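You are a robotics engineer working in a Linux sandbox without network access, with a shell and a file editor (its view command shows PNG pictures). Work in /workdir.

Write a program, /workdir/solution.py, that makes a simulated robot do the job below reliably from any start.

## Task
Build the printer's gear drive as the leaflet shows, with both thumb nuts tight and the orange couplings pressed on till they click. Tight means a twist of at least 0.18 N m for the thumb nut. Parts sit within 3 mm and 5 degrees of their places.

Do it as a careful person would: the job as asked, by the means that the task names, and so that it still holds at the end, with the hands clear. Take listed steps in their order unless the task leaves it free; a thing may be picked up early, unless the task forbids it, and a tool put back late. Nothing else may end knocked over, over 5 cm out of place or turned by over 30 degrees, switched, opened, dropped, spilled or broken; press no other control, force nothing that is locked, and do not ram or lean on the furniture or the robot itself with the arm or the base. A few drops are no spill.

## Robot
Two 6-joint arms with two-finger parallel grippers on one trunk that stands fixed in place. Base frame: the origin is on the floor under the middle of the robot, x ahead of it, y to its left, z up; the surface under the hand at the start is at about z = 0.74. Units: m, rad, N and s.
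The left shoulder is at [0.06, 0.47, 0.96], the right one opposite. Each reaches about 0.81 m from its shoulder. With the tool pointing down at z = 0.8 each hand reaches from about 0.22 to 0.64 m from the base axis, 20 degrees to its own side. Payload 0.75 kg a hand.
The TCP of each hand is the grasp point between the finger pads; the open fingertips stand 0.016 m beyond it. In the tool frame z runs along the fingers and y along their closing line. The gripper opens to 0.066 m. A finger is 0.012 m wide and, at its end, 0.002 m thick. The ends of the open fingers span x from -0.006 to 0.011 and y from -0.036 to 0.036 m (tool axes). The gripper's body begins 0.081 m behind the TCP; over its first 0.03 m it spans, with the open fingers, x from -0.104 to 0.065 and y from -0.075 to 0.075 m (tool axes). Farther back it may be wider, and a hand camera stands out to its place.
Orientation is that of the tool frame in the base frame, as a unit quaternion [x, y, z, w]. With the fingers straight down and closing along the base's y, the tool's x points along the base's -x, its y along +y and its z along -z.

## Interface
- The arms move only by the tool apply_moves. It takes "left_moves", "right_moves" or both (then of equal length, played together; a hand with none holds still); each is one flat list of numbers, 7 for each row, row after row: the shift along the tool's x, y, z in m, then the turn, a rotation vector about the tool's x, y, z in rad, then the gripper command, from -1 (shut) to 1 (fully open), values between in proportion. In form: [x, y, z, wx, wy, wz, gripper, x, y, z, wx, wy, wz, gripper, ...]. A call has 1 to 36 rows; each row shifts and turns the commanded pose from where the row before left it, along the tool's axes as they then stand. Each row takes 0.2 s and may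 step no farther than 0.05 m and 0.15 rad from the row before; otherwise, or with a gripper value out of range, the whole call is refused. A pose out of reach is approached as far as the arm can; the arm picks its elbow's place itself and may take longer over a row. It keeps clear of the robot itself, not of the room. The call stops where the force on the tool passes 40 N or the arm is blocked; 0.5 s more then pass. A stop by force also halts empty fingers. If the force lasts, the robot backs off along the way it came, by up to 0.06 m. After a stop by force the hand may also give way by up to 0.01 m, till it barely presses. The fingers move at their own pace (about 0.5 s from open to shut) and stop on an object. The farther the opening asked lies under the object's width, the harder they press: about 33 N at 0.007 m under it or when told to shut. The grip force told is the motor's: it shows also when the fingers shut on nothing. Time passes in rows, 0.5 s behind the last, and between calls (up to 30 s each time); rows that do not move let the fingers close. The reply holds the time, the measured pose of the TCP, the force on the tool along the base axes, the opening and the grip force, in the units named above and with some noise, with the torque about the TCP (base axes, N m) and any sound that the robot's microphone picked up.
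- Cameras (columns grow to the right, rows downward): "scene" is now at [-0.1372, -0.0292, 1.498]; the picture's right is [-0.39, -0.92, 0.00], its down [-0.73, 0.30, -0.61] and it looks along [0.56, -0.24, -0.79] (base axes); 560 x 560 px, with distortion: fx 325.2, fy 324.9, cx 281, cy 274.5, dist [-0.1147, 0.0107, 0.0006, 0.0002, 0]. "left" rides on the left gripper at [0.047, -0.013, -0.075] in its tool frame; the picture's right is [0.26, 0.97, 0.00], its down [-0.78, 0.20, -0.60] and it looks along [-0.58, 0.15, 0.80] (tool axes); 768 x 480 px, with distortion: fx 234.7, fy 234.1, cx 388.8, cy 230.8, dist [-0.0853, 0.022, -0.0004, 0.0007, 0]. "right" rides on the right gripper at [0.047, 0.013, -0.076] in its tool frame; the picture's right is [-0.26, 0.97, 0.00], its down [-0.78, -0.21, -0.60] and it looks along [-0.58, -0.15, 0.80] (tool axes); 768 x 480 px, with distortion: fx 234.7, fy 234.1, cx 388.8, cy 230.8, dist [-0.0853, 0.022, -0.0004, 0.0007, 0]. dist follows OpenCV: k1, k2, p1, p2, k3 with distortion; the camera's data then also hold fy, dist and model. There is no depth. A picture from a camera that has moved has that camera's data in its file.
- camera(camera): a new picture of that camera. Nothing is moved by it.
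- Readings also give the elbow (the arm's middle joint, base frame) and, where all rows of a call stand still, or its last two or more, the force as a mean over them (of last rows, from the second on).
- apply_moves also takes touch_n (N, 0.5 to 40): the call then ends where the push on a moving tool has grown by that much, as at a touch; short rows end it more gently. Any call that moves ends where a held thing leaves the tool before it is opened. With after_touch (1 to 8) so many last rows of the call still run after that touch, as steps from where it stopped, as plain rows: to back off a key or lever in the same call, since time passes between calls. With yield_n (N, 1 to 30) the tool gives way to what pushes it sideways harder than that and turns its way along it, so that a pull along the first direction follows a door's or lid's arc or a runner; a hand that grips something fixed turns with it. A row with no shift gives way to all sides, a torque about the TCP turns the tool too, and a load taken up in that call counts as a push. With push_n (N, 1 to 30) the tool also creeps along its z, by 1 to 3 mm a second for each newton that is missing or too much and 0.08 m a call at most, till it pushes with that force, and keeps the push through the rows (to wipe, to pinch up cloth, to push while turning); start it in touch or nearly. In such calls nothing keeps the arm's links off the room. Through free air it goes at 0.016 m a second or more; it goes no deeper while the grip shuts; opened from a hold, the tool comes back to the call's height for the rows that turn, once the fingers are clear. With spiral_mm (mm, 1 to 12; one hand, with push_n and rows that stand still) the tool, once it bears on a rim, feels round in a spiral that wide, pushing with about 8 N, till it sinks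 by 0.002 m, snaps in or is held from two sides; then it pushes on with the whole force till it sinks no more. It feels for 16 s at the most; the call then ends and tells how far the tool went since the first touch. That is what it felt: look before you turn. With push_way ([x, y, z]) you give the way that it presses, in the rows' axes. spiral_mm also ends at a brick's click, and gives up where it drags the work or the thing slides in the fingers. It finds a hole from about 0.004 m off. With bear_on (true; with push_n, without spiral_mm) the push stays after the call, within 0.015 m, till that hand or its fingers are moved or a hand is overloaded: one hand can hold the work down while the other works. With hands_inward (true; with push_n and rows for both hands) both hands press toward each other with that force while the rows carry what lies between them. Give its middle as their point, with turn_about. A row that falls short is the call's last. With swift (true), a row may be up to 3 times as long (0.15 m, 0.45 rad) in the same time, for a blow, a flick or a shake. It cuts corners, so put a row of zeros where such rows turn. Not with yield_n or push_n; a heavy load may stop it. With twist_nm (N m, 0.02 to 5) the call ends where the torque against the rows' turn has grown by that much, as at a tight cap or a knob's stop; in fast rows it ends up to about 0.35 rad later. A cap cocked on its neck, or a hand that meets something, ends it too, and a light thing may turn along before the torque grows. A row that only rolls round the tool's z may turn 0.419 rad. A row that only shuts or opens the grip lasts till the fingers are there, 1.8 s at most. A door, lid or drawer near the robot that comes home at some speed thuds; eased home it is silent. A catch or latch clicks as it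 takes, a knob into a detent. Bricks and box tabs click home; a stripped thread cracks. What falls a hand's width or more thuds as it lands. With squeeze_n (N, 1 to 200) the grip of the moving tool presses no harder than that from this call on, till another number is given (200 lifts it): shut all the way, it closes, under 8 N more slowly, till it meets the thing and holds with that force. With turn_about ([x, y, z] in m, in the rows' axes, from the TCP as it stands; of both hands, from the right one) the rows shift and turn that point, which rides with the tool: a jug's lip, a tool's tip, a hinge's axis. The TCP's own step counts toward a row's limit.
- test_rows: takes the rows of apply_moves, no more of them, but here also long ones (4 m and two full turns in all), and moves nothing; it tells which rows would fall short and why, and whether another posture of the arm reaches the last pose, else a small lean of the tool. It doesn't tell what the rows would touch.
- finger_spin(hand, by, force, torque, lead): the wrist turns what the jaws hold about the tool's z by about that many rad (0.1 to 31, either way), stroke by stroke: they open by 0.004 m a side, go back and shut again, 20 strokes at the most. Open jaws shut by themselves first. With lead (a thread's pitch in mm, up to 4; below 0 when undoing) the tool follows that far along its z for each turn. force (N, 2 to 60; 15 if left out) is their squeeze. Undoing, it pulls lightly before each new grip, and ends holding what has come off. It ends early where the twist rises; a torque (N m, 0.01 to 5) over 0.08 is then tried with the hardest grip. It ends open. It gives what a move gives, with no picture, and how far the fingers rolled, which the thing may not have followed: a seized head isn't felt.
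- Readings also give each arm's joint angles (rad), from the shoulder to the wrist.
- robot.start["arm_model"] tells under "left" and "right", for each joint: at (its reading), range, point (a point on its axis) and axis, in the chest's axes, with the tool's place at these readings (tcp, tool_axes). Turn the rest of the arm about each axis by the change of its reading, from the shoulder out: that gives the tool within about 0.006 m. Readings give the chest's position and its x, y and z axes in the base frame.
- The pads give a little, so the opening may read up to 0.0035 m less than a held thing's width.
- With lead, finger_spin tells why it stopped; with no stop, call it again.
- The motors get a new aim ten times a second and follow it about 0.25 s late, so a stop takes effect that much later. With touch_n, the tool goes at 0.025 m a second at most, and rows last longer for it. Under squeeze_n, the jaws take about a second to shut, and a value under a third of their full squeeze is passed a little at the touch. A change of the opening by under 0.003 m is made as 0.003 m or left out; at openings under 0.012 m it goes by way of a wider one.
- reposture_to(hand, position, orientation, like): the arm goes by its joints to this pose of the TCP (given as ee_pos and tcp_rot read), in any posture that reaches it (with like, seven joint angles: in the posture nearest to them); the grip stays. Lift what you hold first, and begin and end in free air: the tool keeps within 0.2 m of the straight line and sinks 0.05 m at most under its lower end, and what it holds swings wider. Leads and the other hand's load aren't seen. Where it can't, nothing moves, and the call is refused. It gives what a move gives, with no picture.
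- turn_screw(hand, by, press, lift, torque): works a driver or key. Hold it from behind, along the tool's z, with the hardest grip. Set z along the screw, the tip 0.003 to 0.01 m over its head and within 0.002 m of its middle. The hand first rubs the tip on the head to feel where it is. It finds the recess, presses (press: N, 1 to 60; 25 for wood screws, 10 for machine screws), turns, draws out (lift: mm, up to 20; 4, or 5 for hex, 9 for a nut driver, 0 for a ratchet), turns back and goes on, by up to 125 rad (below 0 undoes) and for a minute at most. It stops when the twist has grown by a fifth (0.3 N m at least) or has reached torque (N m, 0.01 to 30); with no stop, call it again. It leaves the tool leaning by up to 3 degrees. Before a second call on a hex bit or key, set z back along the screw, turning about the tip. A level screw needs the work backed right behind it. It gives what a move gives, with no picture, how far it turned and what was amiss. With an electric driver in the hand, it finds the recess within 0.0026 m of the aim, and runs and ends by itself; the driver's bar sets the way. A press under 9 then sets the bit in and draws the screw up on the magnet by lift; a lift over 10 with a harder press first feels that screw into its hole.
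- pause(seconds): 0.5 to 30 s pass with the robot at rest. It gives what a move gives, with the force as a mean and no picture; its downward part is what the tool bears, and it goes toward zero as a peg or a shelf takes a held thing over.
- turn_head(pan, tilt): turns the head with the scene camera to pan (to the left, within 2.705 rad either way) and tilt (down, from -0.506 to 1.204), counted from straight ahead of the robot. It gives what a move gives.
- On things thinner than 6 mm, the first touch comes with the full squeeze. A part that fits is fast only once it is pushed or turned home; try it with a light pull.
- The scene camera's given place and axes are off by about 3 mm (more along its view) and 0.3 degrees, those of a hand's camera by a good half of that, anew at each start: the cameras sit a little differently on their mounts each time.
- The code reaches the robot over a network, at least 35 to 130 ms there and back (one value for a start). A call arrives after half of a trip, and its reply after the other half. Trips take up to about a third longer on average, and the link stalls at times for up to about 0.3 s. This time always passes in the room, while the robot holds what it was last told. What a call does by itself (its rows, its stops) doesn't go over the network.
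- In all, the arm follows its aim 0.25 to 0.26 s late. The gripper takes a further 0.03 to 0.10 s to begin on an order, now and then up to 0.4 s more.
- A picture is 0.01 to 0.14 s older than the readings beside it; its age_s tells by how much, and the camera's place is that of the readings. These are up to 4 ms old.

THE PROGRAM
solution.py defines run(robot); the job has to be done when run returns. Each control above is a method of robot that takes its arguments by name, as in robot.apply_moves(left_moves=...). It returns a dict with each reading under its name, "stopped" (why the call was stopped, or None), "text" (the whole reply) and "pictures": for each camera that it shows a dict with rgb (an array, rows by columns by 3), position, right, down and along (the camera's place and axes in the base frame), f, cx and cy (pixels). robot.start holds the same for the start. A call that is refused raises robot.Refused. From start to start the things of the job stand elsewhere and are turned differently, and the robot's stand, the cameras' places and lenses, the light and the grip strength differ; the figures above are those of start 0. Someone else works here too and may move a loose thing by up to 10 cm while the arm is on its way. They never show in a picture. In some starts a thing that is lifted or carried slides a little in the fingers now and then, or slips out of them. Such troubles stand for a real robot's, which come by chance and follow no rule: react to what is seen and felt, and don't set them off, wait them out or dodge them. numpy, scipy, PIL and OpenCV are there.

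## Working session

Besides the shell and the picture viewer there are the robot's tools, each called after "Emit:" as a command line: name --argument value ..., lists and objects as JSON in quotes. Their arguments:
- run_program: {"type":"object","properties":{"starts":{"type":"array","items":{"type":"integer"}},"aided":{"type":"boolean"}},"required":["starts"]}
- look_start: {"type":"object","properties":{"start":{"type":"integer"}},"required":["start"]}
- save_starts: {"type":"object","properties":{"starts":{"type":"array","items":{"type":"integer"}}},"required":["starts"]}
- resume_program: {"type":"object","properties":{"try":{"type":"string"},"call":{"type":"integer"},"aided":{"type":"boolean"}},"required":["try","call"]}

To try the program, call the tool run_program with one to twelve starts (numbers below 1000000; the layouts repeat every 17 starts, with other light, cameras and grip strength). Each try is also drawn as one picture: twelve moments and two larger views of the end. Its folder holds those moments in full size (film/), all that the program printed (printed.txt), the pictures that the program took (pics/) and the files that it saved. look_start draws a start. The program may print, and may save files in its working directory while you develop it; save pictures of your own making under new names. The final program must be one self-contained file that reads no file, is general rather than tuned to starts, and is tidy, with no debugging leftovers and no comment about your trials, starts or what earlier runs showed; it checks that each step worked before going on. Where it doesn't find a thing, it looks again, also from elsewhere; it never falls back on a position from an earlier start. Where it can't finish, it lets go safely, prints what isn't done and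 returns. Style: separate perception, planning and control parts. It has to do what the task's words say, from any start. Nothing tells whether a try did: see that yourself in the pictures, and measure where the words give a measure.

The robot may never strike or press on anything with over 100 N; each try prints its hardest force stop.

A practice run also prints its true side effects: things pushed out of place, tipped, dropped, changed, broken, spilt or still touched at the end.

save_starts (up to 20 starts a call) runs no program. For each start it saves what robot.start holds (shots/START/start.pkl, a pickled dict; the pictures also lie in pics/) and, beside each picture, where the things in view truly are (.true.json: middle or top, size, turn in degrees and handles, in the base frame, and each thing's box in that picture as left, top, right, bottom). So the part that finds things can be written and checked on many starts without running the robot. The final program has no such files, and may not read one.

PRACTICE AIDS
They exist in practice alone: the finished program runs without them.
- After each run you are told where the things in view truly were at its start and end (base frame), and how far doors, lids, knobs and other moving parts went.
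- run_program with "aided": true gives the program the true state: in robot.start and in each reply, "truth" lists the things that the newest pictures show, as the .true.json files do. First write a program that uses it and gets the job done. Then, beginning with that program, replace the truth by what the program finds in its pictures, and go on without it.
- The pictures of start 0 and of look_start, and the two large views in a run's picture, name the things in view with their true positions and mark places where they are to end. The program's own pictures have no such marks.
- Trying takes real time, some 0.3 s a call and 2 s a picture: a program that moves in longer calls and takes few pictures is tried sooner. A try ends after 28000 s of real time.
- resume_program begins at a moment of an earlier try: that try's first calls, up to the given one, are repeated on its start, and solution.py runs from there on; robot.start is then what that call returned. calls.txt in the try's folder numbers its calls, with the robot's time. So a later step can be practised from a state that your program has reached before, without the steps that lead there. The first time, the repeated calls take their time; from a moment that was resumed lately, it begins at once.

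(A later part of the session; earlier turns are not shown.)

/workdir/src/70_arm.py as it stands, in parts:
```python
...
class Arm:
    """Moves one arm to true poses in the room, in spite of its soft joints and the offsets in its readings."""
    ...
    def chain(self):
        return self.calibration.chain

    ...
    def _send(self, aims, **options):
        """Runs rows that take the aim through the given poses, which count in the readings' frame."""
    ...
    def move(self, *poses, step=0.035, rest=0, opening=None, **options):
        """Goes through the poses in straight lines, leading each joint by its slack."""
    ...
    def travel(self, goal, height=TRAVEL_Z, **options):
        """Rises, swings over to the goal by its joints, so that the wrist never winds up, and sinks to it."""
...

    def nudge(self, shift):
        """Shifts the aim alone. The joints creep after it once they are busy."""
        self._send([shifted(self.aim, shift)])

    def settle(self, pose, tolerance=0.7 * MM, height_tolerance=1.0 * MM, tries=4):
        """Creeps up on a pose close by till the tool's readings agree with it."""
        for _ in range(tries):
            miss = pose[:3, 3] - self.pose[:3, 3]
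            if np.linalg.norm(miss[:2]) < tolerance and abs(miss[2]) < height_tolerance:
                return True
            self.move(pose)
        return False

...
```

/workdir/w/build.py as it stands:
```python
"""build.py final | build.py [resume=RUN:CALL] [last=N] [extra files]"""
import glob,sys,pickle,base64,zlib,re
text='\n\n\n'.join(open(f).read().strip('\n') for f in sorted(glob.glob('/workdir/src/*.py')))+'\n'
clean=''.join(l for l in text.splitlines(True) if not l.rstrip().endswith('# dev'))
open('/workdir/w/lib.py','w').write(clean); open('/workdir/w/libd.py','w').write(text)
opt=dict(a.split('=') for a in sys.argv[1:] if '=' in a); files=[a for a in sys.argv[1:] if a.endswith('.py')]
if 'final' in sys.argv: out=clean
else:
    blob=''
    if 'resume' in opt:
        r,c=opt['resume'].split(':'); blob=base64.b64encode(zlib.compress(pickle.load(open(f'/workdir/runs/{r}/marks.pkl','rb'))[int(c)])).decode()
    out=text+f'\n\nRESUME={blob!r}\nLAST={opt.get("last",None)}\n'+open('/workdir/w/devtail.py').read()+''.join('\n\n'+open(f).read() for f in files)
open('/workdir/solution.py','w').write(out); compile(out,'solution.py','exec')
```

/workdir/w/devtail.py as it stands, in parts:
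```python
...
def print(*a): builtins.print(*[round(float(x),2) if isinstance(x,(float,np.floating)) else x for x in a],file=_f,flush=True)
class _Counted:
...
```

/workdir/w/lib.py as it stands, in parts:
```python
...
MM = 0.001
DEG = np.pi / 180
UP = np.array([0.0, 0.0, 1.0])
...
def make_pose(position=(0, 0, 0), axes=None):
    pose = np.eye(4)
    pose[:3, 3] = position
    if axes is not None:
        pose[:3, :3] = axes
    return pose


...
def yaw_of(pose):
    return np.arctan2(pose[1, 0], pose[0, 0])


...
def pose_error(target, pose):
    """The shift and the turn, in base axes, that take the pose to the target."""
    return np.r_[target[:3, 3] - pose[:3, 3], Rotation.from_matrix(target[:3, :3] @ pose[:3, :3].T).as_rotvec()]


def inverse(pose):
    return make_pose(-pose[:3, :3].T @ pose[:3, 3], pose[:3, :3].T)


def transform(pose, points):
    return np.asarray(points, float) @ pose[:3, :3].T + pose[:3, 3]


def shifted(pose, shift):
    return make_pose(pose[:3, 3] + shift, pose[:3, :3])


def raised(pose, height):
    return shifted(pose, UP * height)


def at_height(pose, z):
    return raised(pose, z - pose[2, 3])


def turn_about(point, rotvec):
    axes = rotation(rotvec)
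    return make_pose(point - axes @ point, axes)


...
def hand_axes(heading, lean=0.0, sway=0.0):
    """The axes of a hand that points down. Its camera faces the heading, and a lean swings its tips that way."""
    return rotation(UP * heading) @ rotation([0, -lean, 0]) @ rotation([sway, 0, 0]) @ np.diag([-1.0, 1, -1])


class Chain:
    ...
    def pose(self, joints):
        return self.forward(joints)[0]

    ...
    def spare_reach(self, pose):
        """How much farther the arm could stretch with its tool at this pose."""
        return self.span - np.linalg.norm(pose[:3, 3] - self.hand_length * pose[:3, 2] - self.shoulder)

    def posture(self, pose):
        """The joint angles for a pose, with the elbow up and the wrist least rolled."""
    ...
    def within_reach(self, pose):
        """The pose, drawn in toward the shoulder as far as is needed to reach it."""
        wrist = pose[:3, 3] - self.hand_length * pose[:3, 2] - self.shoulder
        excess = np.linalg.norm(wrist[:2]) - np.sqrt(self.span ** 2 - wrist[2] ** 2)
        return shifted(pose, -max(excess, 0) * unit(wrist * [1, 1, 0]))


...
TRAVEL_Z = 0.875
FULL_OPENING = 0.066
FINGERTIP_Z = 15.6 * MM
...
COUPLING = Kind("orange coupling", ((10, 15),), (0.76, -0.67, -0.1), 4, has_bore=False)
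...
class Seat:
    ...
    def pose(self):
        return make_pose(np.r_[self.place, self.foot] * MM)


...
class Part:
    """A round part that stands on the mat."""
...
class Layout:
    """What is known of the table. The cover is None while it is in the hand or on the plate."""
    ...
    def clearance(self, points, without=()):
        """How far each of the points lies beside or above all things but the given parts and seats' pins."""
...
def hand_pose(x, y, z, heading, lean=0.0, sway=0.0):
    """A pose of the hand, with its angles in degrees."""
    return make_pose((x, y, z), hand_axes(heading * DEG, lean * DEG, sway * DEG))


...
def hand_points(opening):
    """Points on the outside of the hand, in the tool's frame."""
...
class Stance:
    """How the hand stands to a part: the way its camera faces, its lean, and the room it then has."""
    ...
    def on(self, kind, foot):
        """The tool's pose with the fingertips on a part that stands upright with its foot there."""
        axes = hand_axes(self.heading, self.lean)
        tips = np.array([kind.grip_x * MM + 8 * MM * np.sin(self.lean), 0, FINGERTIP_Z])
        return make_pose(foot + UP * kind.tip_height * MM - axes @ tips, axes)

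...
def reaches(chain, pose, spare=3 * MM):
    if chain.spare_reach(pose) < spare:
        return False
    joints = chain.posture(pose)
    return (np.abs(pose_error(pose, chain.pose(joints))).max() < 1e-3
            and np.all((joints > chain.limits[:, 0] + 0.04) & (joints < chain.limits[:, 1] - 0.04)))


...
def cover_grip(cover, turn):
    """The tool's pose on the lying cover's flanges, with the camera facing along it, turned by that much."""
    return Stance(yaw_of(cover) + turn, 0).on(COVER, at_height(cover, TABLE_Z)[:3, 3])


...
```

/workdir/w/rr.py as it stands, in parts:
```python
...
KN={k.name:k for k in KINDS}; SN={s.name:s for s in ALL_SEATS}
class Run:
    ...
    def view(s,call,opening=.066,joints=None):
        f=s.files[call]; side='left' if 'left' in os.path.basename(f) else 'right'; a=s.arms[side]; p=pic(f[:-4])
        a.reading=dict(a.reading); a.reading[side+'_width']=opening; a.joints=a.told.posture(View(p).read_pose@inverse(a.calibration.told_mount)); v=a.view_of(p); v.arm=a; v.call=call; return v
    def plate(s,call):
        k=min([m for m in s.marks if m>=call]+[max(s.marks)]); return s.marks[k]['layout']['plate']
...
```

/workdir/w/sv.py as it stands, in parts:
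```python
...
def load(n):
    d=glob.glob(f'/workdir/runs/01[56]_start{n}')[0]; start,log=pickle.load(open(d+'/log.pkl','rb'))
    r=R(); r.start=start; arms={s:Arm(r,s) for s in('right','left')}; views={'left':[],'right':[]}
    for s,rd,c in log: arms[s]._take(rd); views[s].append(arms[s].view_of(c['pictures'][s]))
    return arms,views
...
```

View /tmp/a.png

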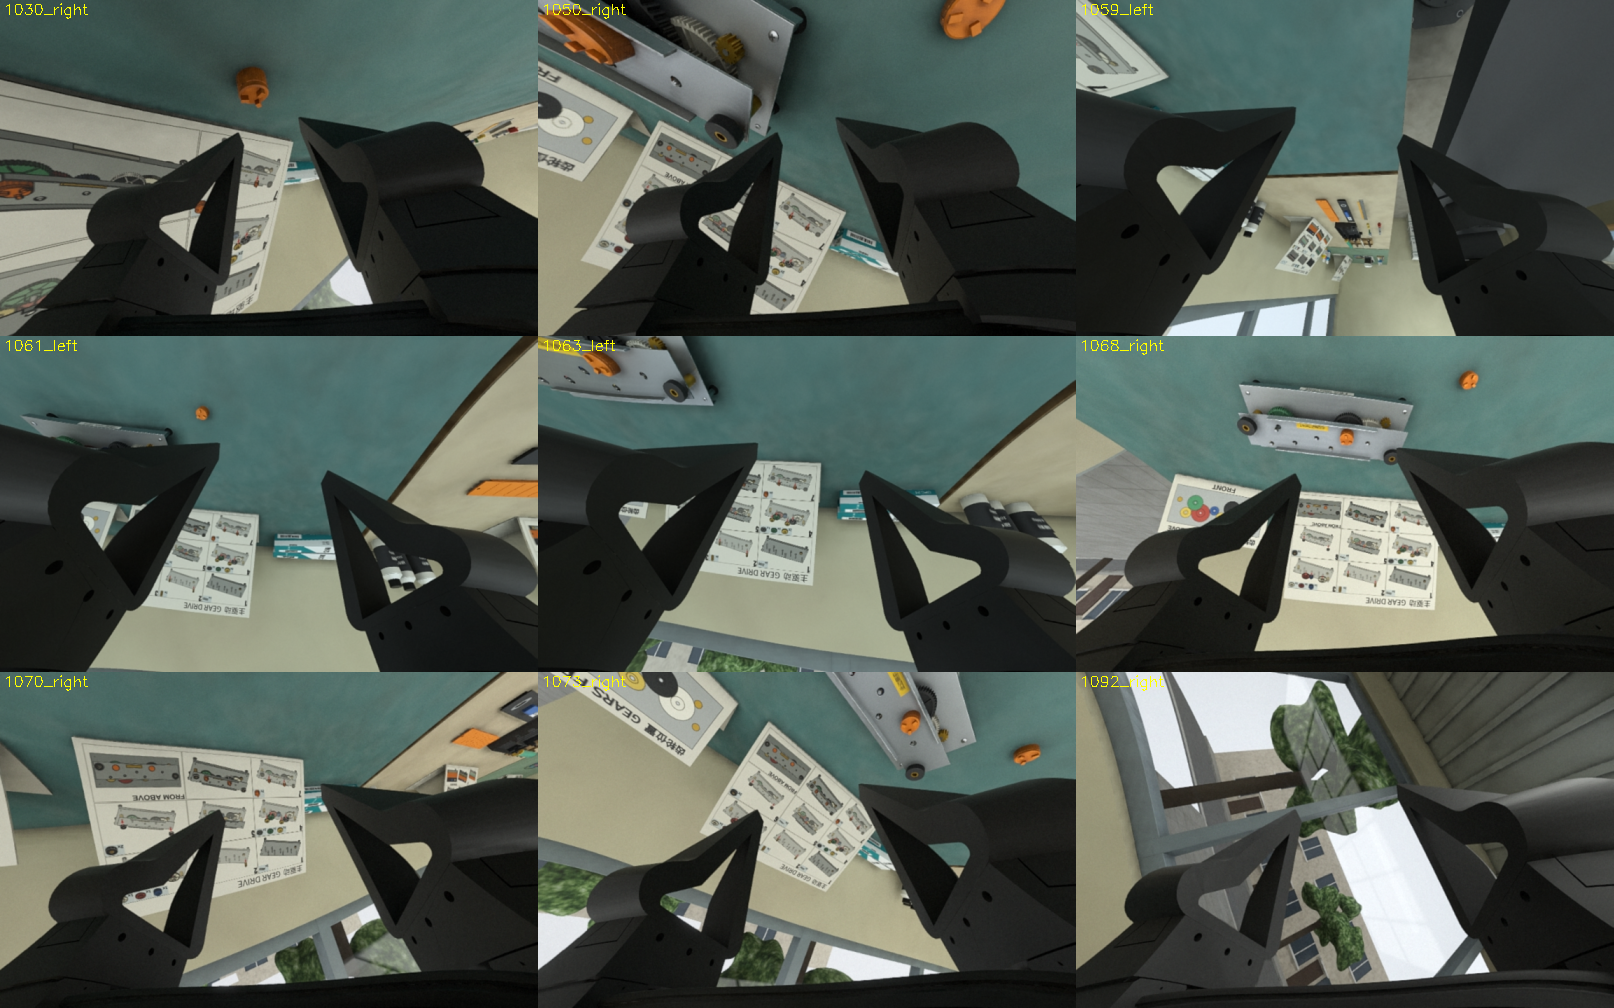

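```bash
cd /workdir/w && python3 -c "
from rr import *
r=Run('019_start215'); a=r.arms['right']; ch=a.chain
print(ch.span,ch.hand_length,ch.limits.T)
st=Stance(54.19*DEG,42*DEG); p=st.on(COUPLING,np.array([.63263,-.07351,.74]))
for q in (p,raised(p,.036),ch.within_reach(at_height(p,TRAVEL_Z))): print(ch.spare_reach(q)/MM,ch.posture(q), a.told.spare_reach(a.told.pose(ch.posture(q)))/MM)
p=Stance(52*DEG,42*DEG).on(COUPLING,np.array([.39,-.025,.74])); print(ch.posture(p))
for c in (968,970,990,1007,1009,1012,1016,1020,1023,1027,1030):
    v=r.view(c); print(c,v.joints,(v.pose@inverse(a.calibration.mount))[:3,3])
print(r.marks[968]['arms']['right']['sag'])
"; grep -h "^ pick right" ../runs/01[5-9]*/out.txt | sed 's/.*\]//' | awk '$2>30' | sort -k2 -n | tr '\n' ';'
```

```text
0.5939290889440736 0.19972408467683608 [[-3.05 -1.82  0.03 -3.05 -1.83 -3.05]
 [ 3.05  1.22  3.11  3.05  2.2   3.05]]
12.776320623560599 [ 0.54  1.18  0.77  0.47  0.63 -0.78] 13.136721915253501
14.883025247390934 [ 0.54  1.11  0.8   0.44  0.67 -0.73] 15.240607748389534
11.840863663224676 [ 0.54  0.99  0.76  0.35  0.81 -0.62] 12.175855815934277
[ 0.94  0.72  1.78  0.09 -0.03 -0.13]
968 [ 0.6   0.58  1.36 -0.07  1.26  0.73] [ 0.46 -0.2   0.87]
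970 [ 0.54  1.11  0.8   0.45  0.68 -0.73] [ 0.63 -0.07  0.8 ]
990 [ 0.95  0.95  0.93 -0.54  1.2   0.51] [ 0.47 -0.04  0.82]
1007 [ 0.84  0.23  1.61 -0.34  1.12  0.68] [ 0.4  -0.17  0.97]
1009 [ 0.54  0.35  1.48  0.13  0.63 -0.08] [ 0.55 -0.16  1.  ]
1012 [ 0.66  0.01  1.92 -0.64  0.68  0.09] [ 0.46 -0.25  1.01]
1016 [ 0.67 -0.05  1.96  0.81  0.66 -0.08] [ 0.36 -0.12  1.04]
1020 [ 0.5   0.06  1.12 -1.63  1.81  1.19] [ 0.43 -0.5   1.36]
1023 [ 0.19  0.25  0.68 -0.11  0.72  1.22] [ 0.61 -0.38  1.41]
1027 [ 0.36  1.04 -0.6  -2.95  1.   -2.07] [ 0.37 -0.4   1.51]
1030 [ 0.68  0.33  0.66  1.47  0.16 -0.13] [ 0.49 -0.11  1.5 ]
[-0.   -0.   -0.01  0.01 -0.    0.02]
 45.69 32.0 21.76 413.6; 54.19 42.0 14.7 1393.9;
```

```bash
cd /workdir/w && cat pl.py | head -60; ls lay*.pkl; head -12 ../runs/019_start213/out.txt | cut -c1-150; grep -E "^ sli|^layout" ../runs/019_start213/out.txt; python3 -c "
from rr import *
r=Run('019_start213'); a=r.arms['right']; ch=a.chain
d=r.marks[435 if 435 in r.marks else max(k for k in r.marks if k<440)]['layout']
L=Layout(d['plate'],d['cover'],[Part(KN[n],p) for n,p in d['parts']],[SN[n] for n in d['filled']],d['covered'],d['foreign'].astype(float))
print(L.plate[:2,3],yaw_of(L.plate)/DEG,L.cover[:2,3],yaw_of(L.cover)/DEG,[(p.kind.name,p.place) for p in L.parts])
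for turn in(0,np.pi):
    g=cover_grip(L.cover,turn); P=transform(g,hand_points(FULL_OPENING)); c=replace(L,cover=None).clearance(P); print(c.min(),P[c.argmin()],reaches(ch,g),ch.posture(g))
    put=make_pose(transform(L.plate,UP*.07),hand_axes(yaw_of(L.plate)+turn)); print(reaches(ch,put),ch.posture(put))
"
```

```text
import sys; sys.path.insert(0,'/workdir/w')
from lm import *
KN={k.name:k for k in KINDS}
def getlay(k):
    ch,plate,cover,parts,foreign=pickle.load(open(f'/workdir/w/lay{k}.pkl','rb'))
    return ch,Layout(plate,cover,[Part(KN[n],p) for n,p in parts],[],False,foreign)
def sim(k):
    t0=time.time(); ch,L=getlay(k); out=[]; im,px=draw(L)
    def transfer(p,lane=()):
        T=plan_transfer(ch,L,p,lane)
        if T is None: out.append(f'!!{p.kind.name[:5]}{p.place}'); cv2.circle(im,px(p.place),12,(255,0,255),2); return
        out.append(f'{p.kind.name[:5]}:{T.side[0]}{T.take.lean/DEG:.0f}/{T.take.clearance/MM:.0f}'); cv2.arrowedLine(im,px(p.place),px(T.spot),(255,0,0) if T.side=='left' else (0,160,0),1); p.place=T.spot[:2]
    if 1:
        r=plan_slide(ch,L)
        if r is None: out.append('!!noslide')
        elif r[0]:
            lane,way=r
            for p in way: transfer(p,lane)
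            out.append(f'SLIDE{(lane[-1]-L.plate)[:2,3]*100}'); L.plate=lane[-1]
            cv2.polylines(im,[np.array([px(p) for p in transform(L.plate,[(a*.13,b*.055,0) for a,b in((1,1),(1,-1),(-1,-1),(-1,1))])])],True,(0,140,255),1)
    st=[]
    for seat in ALL_SEATS:
        if seat is NUT_SEATS[0]: L.cover=None; L.covered=True
        c=[(p,best_stance(ch['right'],L,p.kind,p.pose[:3,3],[0],[p])) for p in L.parts if p.kind is seat.kind]
        p,s=max(c,key=lambda o:o[1].clearance if o[1] else -1)
        if not has_room(s): transfer(p)
        elif s.clearance<.008: out.append(f'({p.kind.name[:5]} {s.clearance/MM:.0f})')
        s=seat_stance(ch['right'],L,seat); st.append(f'{wrap(s.heading-yaw_of(L.plate)-np.pi/2)/DEG:.0f}/{s.clearance/MM:.0f}' if s else '!!')
        L.parts.remove(p); L.filled.append(seat)
    print(k,' '.join(out),' '.join(st) if '!!' in st else '',round(time.time()-t0,1)); cv2.putText(im,str(k),(3,14),0,.5,(0,200,0),2); return im
if __name__=='__main__': mont([sim(k) for k in (map(int,sys.argv[1:]) if sys.argv[1:] else range(17))],'/workdir/w/a.png',cols=4)
lay0.pkl
lay1.pkl
lay10.pkl
lay11.pkl
lay12.pkl
lay13.pkl
lay14.pkl
lay15.pkl
lay16.pkl
lay2.pkl
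lay3.pkl
lay4.pkl
lay5.pkl
lay6.pkl
lay7.pkl
lay8.pkl
lay9.pkl
MARK 0
   # 3
   # 5
   # 7
   # 9
   # 11
   # 13
   # 15
   # 17
   # 19
   # 21
   # 23
layout [415.95 -99.43] -87.65 cover (array([ 240., -144.]), np.float64(-84.0)) 13 parts, least weight 0.12
 slide [-40. -30.] []
 slid [-0.37 -0.34  0.    0.    0.   94.43]
layout [ 376.3  -129.35] -93.06 cover (array([ 244., -144.]), np.float64(-84.0)) 7 parts, least weight 0.15
layout [ 376.26 -129.18] -93.06 cover (array([ 244., -144.]), np.float64(-84.0)) 4 parts, least weight 0.13
layout [ 376.43 -129.44] -93.05 cover (array([ 244., -144.]), np.float64(-84.0)) 4 parts, least weight 0.16
layout [ 376.24 -129.23] -93.06 cover (array([ 244., -144.]), np.float64(-84.0)) 4 parts, least weight 0.15
[ 0.38 -0.13] -93.00459319746592 [ 0.24 -0.14] -84.0 [('thumb nut', array([ 0.38, -0.29])), ('thumb nut', array([0.19, 0.06])), ('orange coupling', array([ 0.41, -0.45])), ('orange coupling', array([0.33, 0.31]))]
-0.009400000000000075 [ 0.17 -0.15  0.84] True [ 1.08  0.48  2.02 -0.04  0.62  2.44]
True [ 0.85  0.52  1.56 -0.04  1.05  2.37]
-0.009400000000000075 [ 0.17 -0.12  0.84] True [ 1.08  0.5   1.99 -0.04  0.64 -0.69]
True [ 0.84  0.52  1.56 -0.05  1.05 -0.78]
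```

```bash
cd /workdir && grep -B3 "has slid in" runs/01[5-9]*/out.txt | grep -E "hold|slid" | cut -c6-150; echo; grep -h "   hold " runs/01[89]*/out.txt | sed 's/[][]/ /g' | awk '{d=sqrt($4*$4+$5*$5); h[int(d*5)]++} END{for(k in h) print k/5,h[k]}' | sort -n | tr '\n' ';'; python3 - <<'EOF'
import json,glob
for k in range(17):
    f=sorted(glob.glob(f'/workdir/shots/{k}/pics/*scene*.true.json'))[0]
    j=json.load(open(f)); j=j if isinstance(j,list) else j.get('things',j)
    print(k,[(t['name'][:5],[round(x,2) for x in t['middle'][:2]],t.get('turn_deg',t.get('turn'))) for t in j if t['name'] in('gear cover','drive plate')])
EOF
```

```text
017_start0/out.txt-   hold 0 16 [ 0.  0. -0.] 12.2
017_start0/out.txt:spacer at the pinion's end: the brass spacer has slid in the fingers
017_start1/out.txt-   hold 17 19 [-1.63  0.01  0.  ] 12.9
017_start1/out.txt:spacer at the pinion's end: the brass spacer has slid in the fingers
019_start206/out.txt-   hold 26 33 [1.38 0.11 0.01] 18.6
019_start206/out.txt:coupling of the green gear: the orange coupling has slid in the fingers
019_start208/out.txt-   hold 19 22 [ 1.26  0.47 -0.  ] 11.2
019_start208/out.txt:white gear: the white gear has slid in the fingers
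019_start210/out.txt-   hold 18 19 [1.4  0.38 0.01] 11.0
019_start210/out.txt:black gear: the black gear has slid in the fingers
019_start213/out.txt-   hold 19 20 [ 1.14  0.43 -0.  ] 11.2
019_start213/out.txt:outer yellow gear: the yellow gear has slid in the fingers
019_start215/out.txt-   hold 0 18 [-0. -0.  0.] 12.3
019_start215/out.txt:spacer at the pinion's end: the brass spacer has slid in the fingers
019_start215/out.txt-   hold 16 18 [1.54 0.44 0.  ] 12.3
019_start215/out.txt:spacer at the other end: the brass spacer has slid in the fingers

0 258;0.2 20;0.4 4;0.6 2;0.8 1;1 1;1.2 3;1.4 1;1.6 1;Traceback (most recent call last):
  File "<stdin>", line 5, in <module>
KeyError: 'middle'
```

```bash
cd /workdir && head -c 400 shots/0/pics/*scene*.true.json; echo; for s in 208:"white gear" 210:"black gear" 213:"outer yellow gear" 215:"spacer at the pinion's end" 215:"spacer at the other end"; do n=${s%%:*}; echo == $s; grep -B32 "^${s#*:}: the .* has slid" runs/019_start$n/out.txt | grep -E "held|hold|engage|devlook" | tail -8| cut -c1-140; done; echo; grep -h "   engage" runs/01[89]*/out.txt | wc -l
```

```text
{"time_s": 0.0, "things": [{"name": "drive plate", "centre": [0.464, -0.285, 0.778], "size": [0.26, 0.11, 0.076], "yaw": -78.0, "tilt": 0, "foot_top_z": [0.74, 0.816], "box": [236, 224, 327, 288]}, {"name": "white double gear", "centre": [0.297, 0.155, 0.753], "size": [0.055, 0.055, 0.027], "yaw": -144.0, "tilt": 0, "foot_top_z": [0.74, 0.767], "box": [136, 342, 160, 366]}, {"name": "black drum ge
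== 208:white gear
   held [ 2.77 -0.37 35.92] 23 63 [ 3.3  -0.42 36.01] 19 20 [ 3.03 -0.21 36.01]
   hold 19 19 [-0.05 -0.04  0.  ] 11.2
   engage [0.27 0.53 4.28] [-0.51  0.35 -3.38] [ 0.2 -0.8  3.4]
   engage [-0.51  0.35 -3.38] [-0.42  0.19 -8.51] [2.5 0.1 4.3]
   held [ 4.33  0.13 36.18] 31 67 [ 4.69 -0.2  36.55] 18 19 [ 4.38 -0.25 36.55]
   hold 19 22 [ 1.26  0.47 -0.  ] 11.2
== 210:black gear
   held [ 3.69 -0.41 26.47] 18 53 [ 2.77 -0.66 26.32] 19 21 [ 2.97 -0.25 26.33]
   hold 19 21 [ 0.   -0.02 -0.  ] 11.9
   engage [0.92 0.45 2.28] [ 0.11 -0.82 -1.14] [ 1.2 -0.6  6.6]
   engage [ 0.11 -0.82 -1.14] [-0.09 -0.41 -8.04] [-2.3 -1.7  3.7]
   held [ 4.24 -0.09 26.27] 41 57 [ 4.05  0.03 25.96] 17 19 [ 3.65 -0.22 25.96]
   hold 18 19 [1.4  0.38 0.01] 11.0
== 213:outer yellow gear
   held [ 3.92  1.45 25.8 ] 16 43 [ 3.53 -0.7  25.81] 19 21 [ 3.63 -0.16 25.81]
   hold 18 20 [ 0.06 -0.02 -0.  ] 11.8
   engage [0.62 0.11 4.29] [-0.37 -1.13 -3.27] [-3.4 -2.8  4.3]
   engage [-0.37 -1.13 -3.27] [-0.97 -0.64 -7.39] [0.9 2.2 4. ]
   held [ 3.65 -0.77 26.1 ] 18 43 [ 4.21 -0.35 26.09] 18 19 [ 4.23 -0.13 26.09]
   hold 19 20 [ 1.14  0.43 -0.  ] 11.2
== 215:spacer at the pinion's end
   held [ 3.66  0.31 26.06] 20 42 [ 3.6  -0.27 25.77] 17 19 [ 3.28 -0.3  25.77]
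   held [ 1.36  0.69 22.19] 19 19 [ 1.76 -0.28 22.06] 17 18 [ 1.49 -0.3  22.06]
   hold 0 18 [-0. -0.  0.] 12.3
== 215:spacer at the other end
   devlook 15 16 [-1.02 -1.33  0.17] [-0.97 -1.3   0.17]
   hold 15 16 [0.   0.02 0.  ] 12.3
   engage [-0.12 -0.39  0.65] [ 0.33  0.45 -1.32] [20.8 17.3 -3.1]
   engage [ 0.33  0.45 -1.32] [ 0.19  0.37 -6.88] [-11.7 -10.4   2.2]
   held [ 3.   -0.61 21.97] 20 21 [ 2.99 -0.21 21.34] 16 18 [ 2.7  -0.3  21.34]
   hold 16 18 [1.54 0.44 0.  ] 12.3

437
```

```bash
cd /workdir/w && cat > st.py <<'EOF'
import glob,re,sys,numpy as np,collections
np.set_printoptions(precision=2,suppress=True,linewidth=200)
nums=lambda l:[float(x) for x in re.findall(r'-?\d+\.?\d*(?:e-?\d+)?',l)]
rows=collections.defaultdict(list)
for f in sum([glob.glob(f'/workdir/runs/{p}*/out.txt') for p in sys.argv[1:]],[]):
    kind=None; prev=''
    for l in open(f):
        if l.startswith(' pick right'): kind=l.split('[')[0][12:].strip(); kind='gear' if 'gear' in kind else kind
        if l.startswith('   engage') and not prev.startswith('   engage'): rows[kind].append(nums(l))
        prev=l
for k,v in rows.items():
    v=np.array(v); ok=v[:,5]<-.8
    print(k,len(v),'ok',ok.sum(),'before z',v[:,2].mean().round(1),v[:,2].std().round(1),'before xy',v[:,:2].std(0),'after xy',v[:,3:5].std(0))
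    print('  fails',[tuple(r[[0,1,3,4,5]].round(1).tolist()) for r in v[~ok]][:22])
EOF
python3 st.py 018 019
```

```text
brass spacer 53 ok 37 before z 3.8 1.5 before xy [0.63 0.52] after xy [0.7  0.91]
  fails [(0.2, -0.4, 0.0, 1.0, -0.2), (0.8, 0.3, 0.2, 1.9, -0.2), (-0.7, 0.0, -0.6, -0.3, -0.7), (-0.1, -0.8, -1.7, 2.8, -0.3), (-0.2, 0.6, 0.8, -0.7, -0.6), (0.2, 0.1, 1.8, -0.5, -0.3), (-0.4, 0.4, 1.1, -1.4, -0.7), (0.4, -0.0, 0.8, -0.2, 0.8), (0.3, 0.2, -1.4, -0.5, 1.0), (-0.5, -0.2, -0.7, -0.4, 1.2), (0.6, 0.3, 1.3, -0.6, 0.4), (-0.5, -0.3, -1.7, 1.9, -0.1), (-0.9, -0.6, -0.9, 1.1, -0.6), (-1.6, 0.0, 0.8, -1.2, -0.6), (1.0, 1.6, 0.6, 2.0, 0.7), (0.3, -0.9, 0.1, -2.2, 1.1)]
gear 159 ok 122 before z 3.8 1.5 before xy [0.61 0.62] after xy [0.68 0.77]
  fails [(-1.8, -0.8, 0.2, 0.5, 0.3), (0.6, -0.0, -0.3, -0.3, -0.7), (-0.2, 0.7, -1.6, 0.3, -0.1), (-1.0, -0.8, -0.1, 1.2, -0.2), (-0.6, 0.3, -0.0, -0.0, -0.0), (-0.1, 0.3, -1.3, 0.8, -0.1), (-0.5, -0.6, 0.7, -0.3, -0.1), (0.2, 0.3, -0.3, 0.8, -0.7), (-1.3, 0.5, -0.2, 0.8, -0.6), (-0.4, -0.2, 0.3, -0.0, -0.7), (1.8, 0.5, 1.0, 0.9, 0.4), (-0.2, -0.3, 1.6, 1.8, 0.6), (-0.0, -0.4, 0.3, 0.1, 0.4), (0.3, -0.6, 0.6, 2.0, 0.8), (-0.2, 0.6, -0.1, 1.4, -0.6), (0.7, 0.1, 1.5, 1.1, 0.4), (0.0, -0.4, -0.4, 2.6, 0.6), (-0.0, -0.4, 0.1, 0.7, 0.1), (-0.5, -1.1, -0.5, 0.7, -0.6), (-0.6, 0.3, 0.4, 1.8, 0.7), (0.0, -0.7, -0.6, 0.2, -0.7), (0.4, 0.2, -1.0, -0.4, 0.1)]
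thumb nut 37 ok 31 before z 3.7 1.6 before xy [0.7  0.59] after xy [0.71 0.72]
  fails [(0.6, -0.5, 1.1, -1.7, -0.5), (0.0, -0.3, -0.5, -2.3, -0.5), (-0.2, -0.3, -0.1, 0.0, -0.1), (-0.2, 1.3, 0.3, 0.2, 0.6), (-0.1, 0.6, 0.9, -0.0, -0.2), (-0.3, -0.9, -2.2, 1.4, -0.4)]
orange coupling 36 ok 24 before z 3.8 1.5 before xy [0.63 0.58] after xy [0.64 0.96]
  fails [(0.9, -1.7, 0.0, 0.3, -0.5), (-0.4, -1.0, 0.1, -0.6, -0.8), (0.3, -0.1, -0.0, 0.1, -0.8), (-0.1, -0.6, 0.8, -2.1, 1.8), (-0.5, 0.0, 1.7, -1.5, -0.1), (-0.4, -0.1, 1.7, -1.1, 0.2), (0.5, -0.5, -0.8, -0.7, -0.8), (-0.6, 0.0, -0.3, -0.1, -0.8), (1.0, 0.6, 0.7, -0.9, 1.2), (-0.4, 1.2, -0.0, -1.0, 1.0), (0.0, 0.4, 0.8, -0.7, 1.3), (-0.5, -0.5, -0.1, -4.0, 1.0)]
```

```bash
cd /workdir && python3 - <<'EOF'
import re
p='src/70_arm.py'; s=open(p).read()
old=s[s.index("    def nudge(self, shift):"):s.index("    def settle(")]
new='''    def nudge(self, shift):
        """Shifts the aim alone. The joints creep after it once they are busy."""
        self._send([shifted(self.aim, shift)])

    def glide(self, shift):
        """A small shift, whose level part is made by a swing of the wrist, as its joints stick least."""
        pose = self.pose
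        lever = self.chain.hand_length * pose[:3, 2]
        swing = np.cross(lever, shift * [1, 1, 0]) / (lever @ lever + FINGERTIP_Z * self.chain.hand_length)
        self.move(raised(turn_about(pose[:3, 3] - lever, swing) @ pose, shift[2]))

'''
s=s.replace(old,new); open(p,'w').write(s)
EOF
cat > w/e21.py <<'EOF'
def run(robot):
  try:
    a=Arm(_Counted(robot),'right'); tip=make_pose((0,0,.02))
    err=lambda:((a.pose@tip)-(goal@tip))[:3,3]
    for xy,h in(((.47,-.2),10),((.38,-.42),0),((.55,-.35),-20),((.42,-.1),40),((.5,-.27),60)):
      for variant in 'ABC':
        goal=hand_pose(*xy,.85,h); out=[]
        a.travel(hand_pose(.4,-.5+.4*(variant=='B'),.875,0),opening=.012); a.travel(raised(goal,.024)); a.move(raised(goal,.014),rest=2)
        if variant=='A':
            for z in(8,5.5,4,3,-3.5): a.move(raised(goal,z*MM),step=3*MM); out.append(err())
        else:
            a.move(raised(goal,.009)); out.append(err())
            for z in ((7,5,3,1,-1,-3) if variant=='B' else (6.5,4,1.5,-1,-3.5)): a.glide((UP*z*MM-err())*([1,1,1] if variant=='B' else [.7,.7,1])); out.append(err())
        print(variant,' '.join('(%.1f %.1f %.1f)'%tuple(e/MM) for e in out),pose_error(goal,a.pose)[3:]/MM)
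  except Exception: print(traceback.format_exc())
EOF
python3 w/build.py w/e21.py
```

```text
(no output)
```

Emit:
run_program --starts '[0,5]' --aided true

```text
start 0: the program ran to its end; ended at 164 s after 135 calls; force stops 0; side effects: none; picture: runs/021_start0/film.png
truly, at the start (base frame, m): drive plate middle [0.464, -0.285, 0.778], turned -78.0 degrees; white double gear middle [0.297, 0.155, 0.753], turned -144.0 degrees; black drum gear middle [0.294, -0.563, 0.749], turned 156.0 degrees; yellow idler gear middle [0.449, 0.099, 0.749], turned 86.0 degrees; tall blue gear middle [0.392, -0.651, 0.753], turned 91.0 degrees; red double gear middle [0.586, -0.491, 0.753], turned 102.0 degrees; green fuser gear middle [0.501, -0.06, 0.749], turned -156.0 degrees; yellow idler gear middle [0.462, -0.459, 0.749], turned 85.0 degrees; gear cover middle [0.325, -0.264, 0.745], turned -87.0 degrees; brass spacer middle [0.49, 0.091, 0.755], turned 125.0 degrees; brass spacer middle [0.329, -0.068, 0.755], turned 129.0 degrees; thumb nut middle [0.339, 0.086, 0.747], turned -6.0 degrees; drive coupling middle [0.416, -0.111, 0.749], turned 46.0 degrees; thumb nut middle [0.244, -0.285, 0.747], turned 0.0 degrees; drive coupling middle [0.268, -0.625, 0.749], turned -152.0 degrees; leaflet middle [0.735, -0.213, 0.873], turned -91.0 degrees
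truly, at the end (base frame, m): drive plate middle [0.464, -0.285, 0.778], turned -78.0 degrees; white double gear middle [0.297, 0.155, 0.753], turned -144.0 degrees; black drum gear middle [0.294, -0.563, 0.749], turned 156.0 degrees; yellow idler gear middle [0.449, 0.099, 0.749], turned 86.0 degrees; tall blue gear middle [0.392, -0.651, 0.753], turned 91.0 degrees; red double gear middle [0.586, -0.491, 0.753], turned 102.0 degrees; green fuser gear middle [0.501, -0.06, 0.749], turned -156.0 degrees; yellow idler gear middle [0.462, -0.459, 0.749], turned 85.0 degrees; gear cover middle [0.325, -0.264, 0.745], turned -87.0 degrees; brass spacer middle [0.49, 0.091, 0.755], turned 125.0 degrees; brass spacer middle [0.329, -0.068, 0.755], turned 129.0 degrees; thumb nut middle [0.339, 0.086, 0.747], turned -6.0 degrees; drive coupling middle [0.416, -0.111, 0.749], turned 46.0 degrees; thumb nut middle [0.244, -0.285, 0.747], turned 0.0 degrees; drive coupling middle [0.268, -0.625, 0.749], turned -152.0 degrees; leaflet middle [0.735, -0.213, 0.873], turned -91.0 degrees

start 5: the program ran to its end; ended at 171 s after 135 calls; force stops 0; side effects: none; picture: runs/021_start5/film.png
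truly, at the start (base frame, m): drive plate middle [0.546, -0.149, 0.778], turned 85.0 degrees; white double gear middle [0.585, 0.041, 0.753], turned 41.0 degrees; black drum gear middle [0.378, -0.306, 0.749], turned 108.0 degrees; yellow idler gear middle [0.432, 0.103, 0.749], turned -77.0 degrees; tall blue gear middle [0.377, -0.471, 0.753], turned 98.0 degrees; red double gear middle [0.479, -0.481, 0.753], turned -118.0 degrees; green fuser gear middle [0.295, -0.046, 0.749], turned -67.0 degrees; yellow idler gear middle [0.335, -0.223, 0.749], turned 112.0 degrees; gear cover middle [0.419, -0.11, 0.745], turned -94.0 degrees; brass spacer middle [0.445, 0.203, 0.755], turned 36.0 degrees; brass spacer middle [0.363, -0.539, 0.755], turned -11.0 degrees; thumb nut middle [0.495, 0.126, 0.747], turned -166.0 degrees; drive coupling middle [0.471, 0.047, 0.749], turned 80.0 degrees; thumb nut middle [0.618, -0.438, 0.747], turned -129.0 degrees; drive coupling middle [0.383, -0.375, 0.749], turned -108.0 degrees
truly, at the end (base frame, m): drive plate middle [0.546, -0.149, 0.778], turned 85.0 degrees; white double gear middle [0.585, 0.041, 0.753], turned 41.0 degrees; black drum gear middle [0.378, -0.306, 0.749], turned 108.0 degrees; yellow idler gear middle [0.432, 0.103, 0.749], turned -77.0 degrees; tall blue gear middle [0.377, -0.471, 0.753], turned 98.0 degrees; red double gear middle [0.479, -0.481, 0.753], turned -118.0 degrees; green fuser gear middle [0.295, -0.046, 0.749], turned -67.0 degrees; yellow idler gear middle [0.335, -0.223, 0.749], turned 112.0 degrees; gear cover middle [0.419, -0.11, 0.745], turned -94.0 degrees; brass spacer middle [0.445, 0.203, 0.755], turned 36.0 degrees; thumb nut middle [0.495, 0.126, 0.747], turned -166.0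 degrees; drive coupling middle [0.471, 0.047, 0.749], turned 80.0 degrees; thumb nut middle [0.618, -0.438, 0.747], turned -129.0 degrees; drive coupling middle [0.383, -0.375, 0.749], turned -108.0 degrees; leaflet middle [0.796, -0.14, 0.873], turned -88.0 degrees; gear chart middle [0.774, -0.598, 0.816], turned -98.0 degrees
```

```bash
cd /workdir && sort -s -k1,1 runs/021_start*/out.txt | cut -c1-170
```

```text
A (0.4 -0.4 8.1) (2.4 2.5 7.8) (-0.2 0.5 3.5) (0.1 -0.3 3.3) (0.1 0.2 -3.1) [-0.85 -0.94 -1.19]
A (-0.9 0.6 7.8) (0.9 0.4 5.3) (0.2 -0.6 4.5) (-1.6 -0.7 1.3) (1.6 0.1 -2.1) [-0.65  5.14  0.8 ]
A (0.5 0.7 8.9) (-0.8 0.7 3.6) (-0.5 -0.1 3.2) (0.7 -0.5 2.1) (1.0 -0.6 -0.3) [-1.08  6.44  0.76]
A (0.3 -0.5 7.8) (-0.4 -0.5 5.6) (-0.9 0.2 2.3) (-1.2 0.1 2.7) (-0.1 1.0 -2.4) [-1.97  2.15 -0.88]
A (2.0 0.6 10.1) (-0.5 -0.8 4.4) (-1.2 -0.0 2.1) (0.5 0.4 2.2) (0.8 0.7 -0.6) [-3.67  3.71 -1.01]
A (0.4 -0.3 7.6) (-0.7 1.2 5.5) (-0.5 -0.1 3.9) (0.3 -0.5 2.8) (0.4 0.1 -3.1) [ 0.67  2.91 -1.63]
A (0.3 0.2 9.2) (-0.0 0.1 5.7) (0.0 0.1 3.9) (-0.9 -0.2 2.1) (0.1 0.5 -3.3) [-4.24 -4.01 -0.1 ]
A (0.3 -0.8 7.5) (-0.5 -0.3 4.5) (0.4 0.7 4.2) (0.3 -0.3 2.5) (0.2 -0.3 -1.6) [ 3.19  0.71 -0.48]
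A (0.2 -0.0 7.6) (0.1 0.7 5.1) (-1.1 -0.7 1.3) (-0.6 -1.2 3.4) (1.8 0.5 -2.1) [-0.43  3.15 -0.96]
A (0.1 0.2 8.6) (0.7 0.5 5.8) (-0.3 0.1 3.5) (-0.2 -0.2 3.3) (-0.5 -0.1 -4.0) [ 0.35 -2.27 -1.51]
B (-0.3 0.7 9.3) (0.2 -0.8 6.6) (-0.3 -1.6 2.8) (-0.4 -0.1 2.7) (1.8 1.1 2.7) (-0.3 0.9 0.4) (-0.4 -0.4 -2.9) [ 1.59 -6.84 -3.46]
B (-0.0 -0.3 8.2) (-0.4 0.5 7.7) (-1.2 -0.2 4.2) (-0.2 0.2 2.4) (0.1 0.1 0.8) (1.0 0.4 -0.0) (0.2 0.2 -2.3) [1.13 7.28 0.57]
B (-1.0 -0.6 9.0) (-0.6 -0.9 6.0) (0.5 1.0 5.1) (0.0 -0.1 2.0) (0.0 -0.1 1.9) (0.5 -0.0 0.2) (0.3 -0.1 -2.6) [-5.33  2.94  5.82]
B (0.3 -0.9 9.2) (-0.5 -1.4 4.9) (-0.8 0.5 4.7) (0.7 0.5 3.7) (0.7 0.2 0.7) (0.2 0.0 -0.3) (0.8 0.1 -2.2) [-3.14 -3.48 -2.54]
B (0.5 0.7 9.2) (0.6 -0.2 7.2) (-0.2 -0.3 5.1) (-0.3 -0.2 2.7) (0.1 -0.4 1.0) (0.4 -0.0 -0.6) (0.1 0.5 -3.9) [-0.6  -4.59 -0.59]
B (-0.3 0.8 8.6) (-0.1 -0.7 6.2) (-0.3 -0.6 4.8) (0.2 -0.3 4.2) (0.4 1.2 0.9) (0.5 -0.1 -0.9) (-0.3 0.0 -2.8) [-1.86 -1.82  2.01]
B (-0.6 0.8 9.4) (-0.3 0.2 6.3) (0.2 0.0 5.6) (0.5 0.3 3.8) (-0.2 0.1 1.0) (0.0 0.2 -1.0) (0.2 0.1 -3.0) [ 5.2   1.56 -1.93]
B (0.0 -0.3 9.1) (-0.8 -0.5 5.2) (-0.8 -0.5 4.9) (1.0 0.6 4.0) (1.1 -0.5 1.7) (0.1 0.1 -1.5) (-0.1 -0.0 -2.0) [-8.37 -2.95 -1.71]
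B (-0.9 0.3 7.5) (0.7 -0.1 6.4) (0.4 -0.9 5.5) (1.4 0.6 4.2) (-1.5 -0.1 -1.0) (-1.1 -0.0 -2.0) (0.5 -0.4 -2.2) [-2.31 -4.07 -1.31]
B (-0.2 0.1 9.0) (-0.4 -1.3 4.5) (-1.0 0.8 4.5) (0.4 -0.7 4.3) (1.6 -0.2 2.0) (0.4 0.2 -0.8) (-0.6 0.3 -2.8) [-3.13 -0.87 -1.92]
C (-0.2 -1.6 8.6) (0.2 -1.0 6.7) (0.3 1.2 4.9) (0.0 -0.0 0.9) (0.0 0.3 -0.3) (-0.0 0.5 -3.6) [-3.66 -2.31  1.11]
C (-0.8 0.7 8.5) (0.5 0.0 5.8) (0.3 -0.3 4.2) (0.1 0.6 1.7) (-0.3 -0.0 -1.0) (0.1 -0.0 -3.6) [ 0.39 -2.14 -2.39]
C (1.8 0.3 11.3) (0.0 1.2 5.3) (-0.2 0.4 3.6) (-0.6 -0.1 0.3) (-1.2 -0.2 -1.9) (1.0 -0.1 -2.2) [ 4.56  4.01 -0.4 ]
C (1.5 0.8 9.8) (0.4 0.2 7.3) (0.2 0.2 5.2) (-0.4 0.0 1.3) (-0.5 0.1 -2.4) (-0.5 0.1 -3.9) [ 1.41 -1.73 -2.98]
C (0.8 -0.3 9.1) (-0.5 0.3 6.4) (-0.7 0.3 4.2) (0.0 0.2 0.5) (-0.2 -0.2 -1.7) (0.2 0.2 -2.6) [-0.8   5.19 -0.65]
C (-0.2 -0.4 9.4) (0.2 -0.2 6.1) (0.1 -0.2 4.1) (-0.2 -0.3 2.0) (-0.1 0.0 -0.9) (0.6 0.1 -4.7) [-0.71 -1.67  1.93]
C (0.2 0.3 8.9) (0.1 -0.3 5.7) (-0.1 0.6 4.7) (1.0 -0.6 1.9) (-0.4 -0.8 -1.7) (-0.4 0.5 -3.1) [-5.85 -5.71 -0.47]
C (0.1 0.5 9.0) (-0.3 -0.2 6.2) (0.3 0.6 5.1) (-0.2 0.7 0.7) (-0.2 0.7 -1.5) (-0.5 0.5 -3.4) [ 0.38 -6.99 -2.41]
C (0.7 -0.3 9.2) (-1.5 0.2 5.7) (-0.6 0.4 3.1) (-0.2 -0.7 1.8) (0.3 0.5 0.3) (0.9 -0.1 -3.5) [-2.46  6.49 -0.19]
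C (-0.1 -0.2 8.1) (-1.2 -0.6 5.3) (-1.7 -0.6 3.1) (1.4 0.5 2.4) (1.8 1.2 1.5) (0.3 0.5 -3.3) [ 1.52 -0.   -3.87]
```

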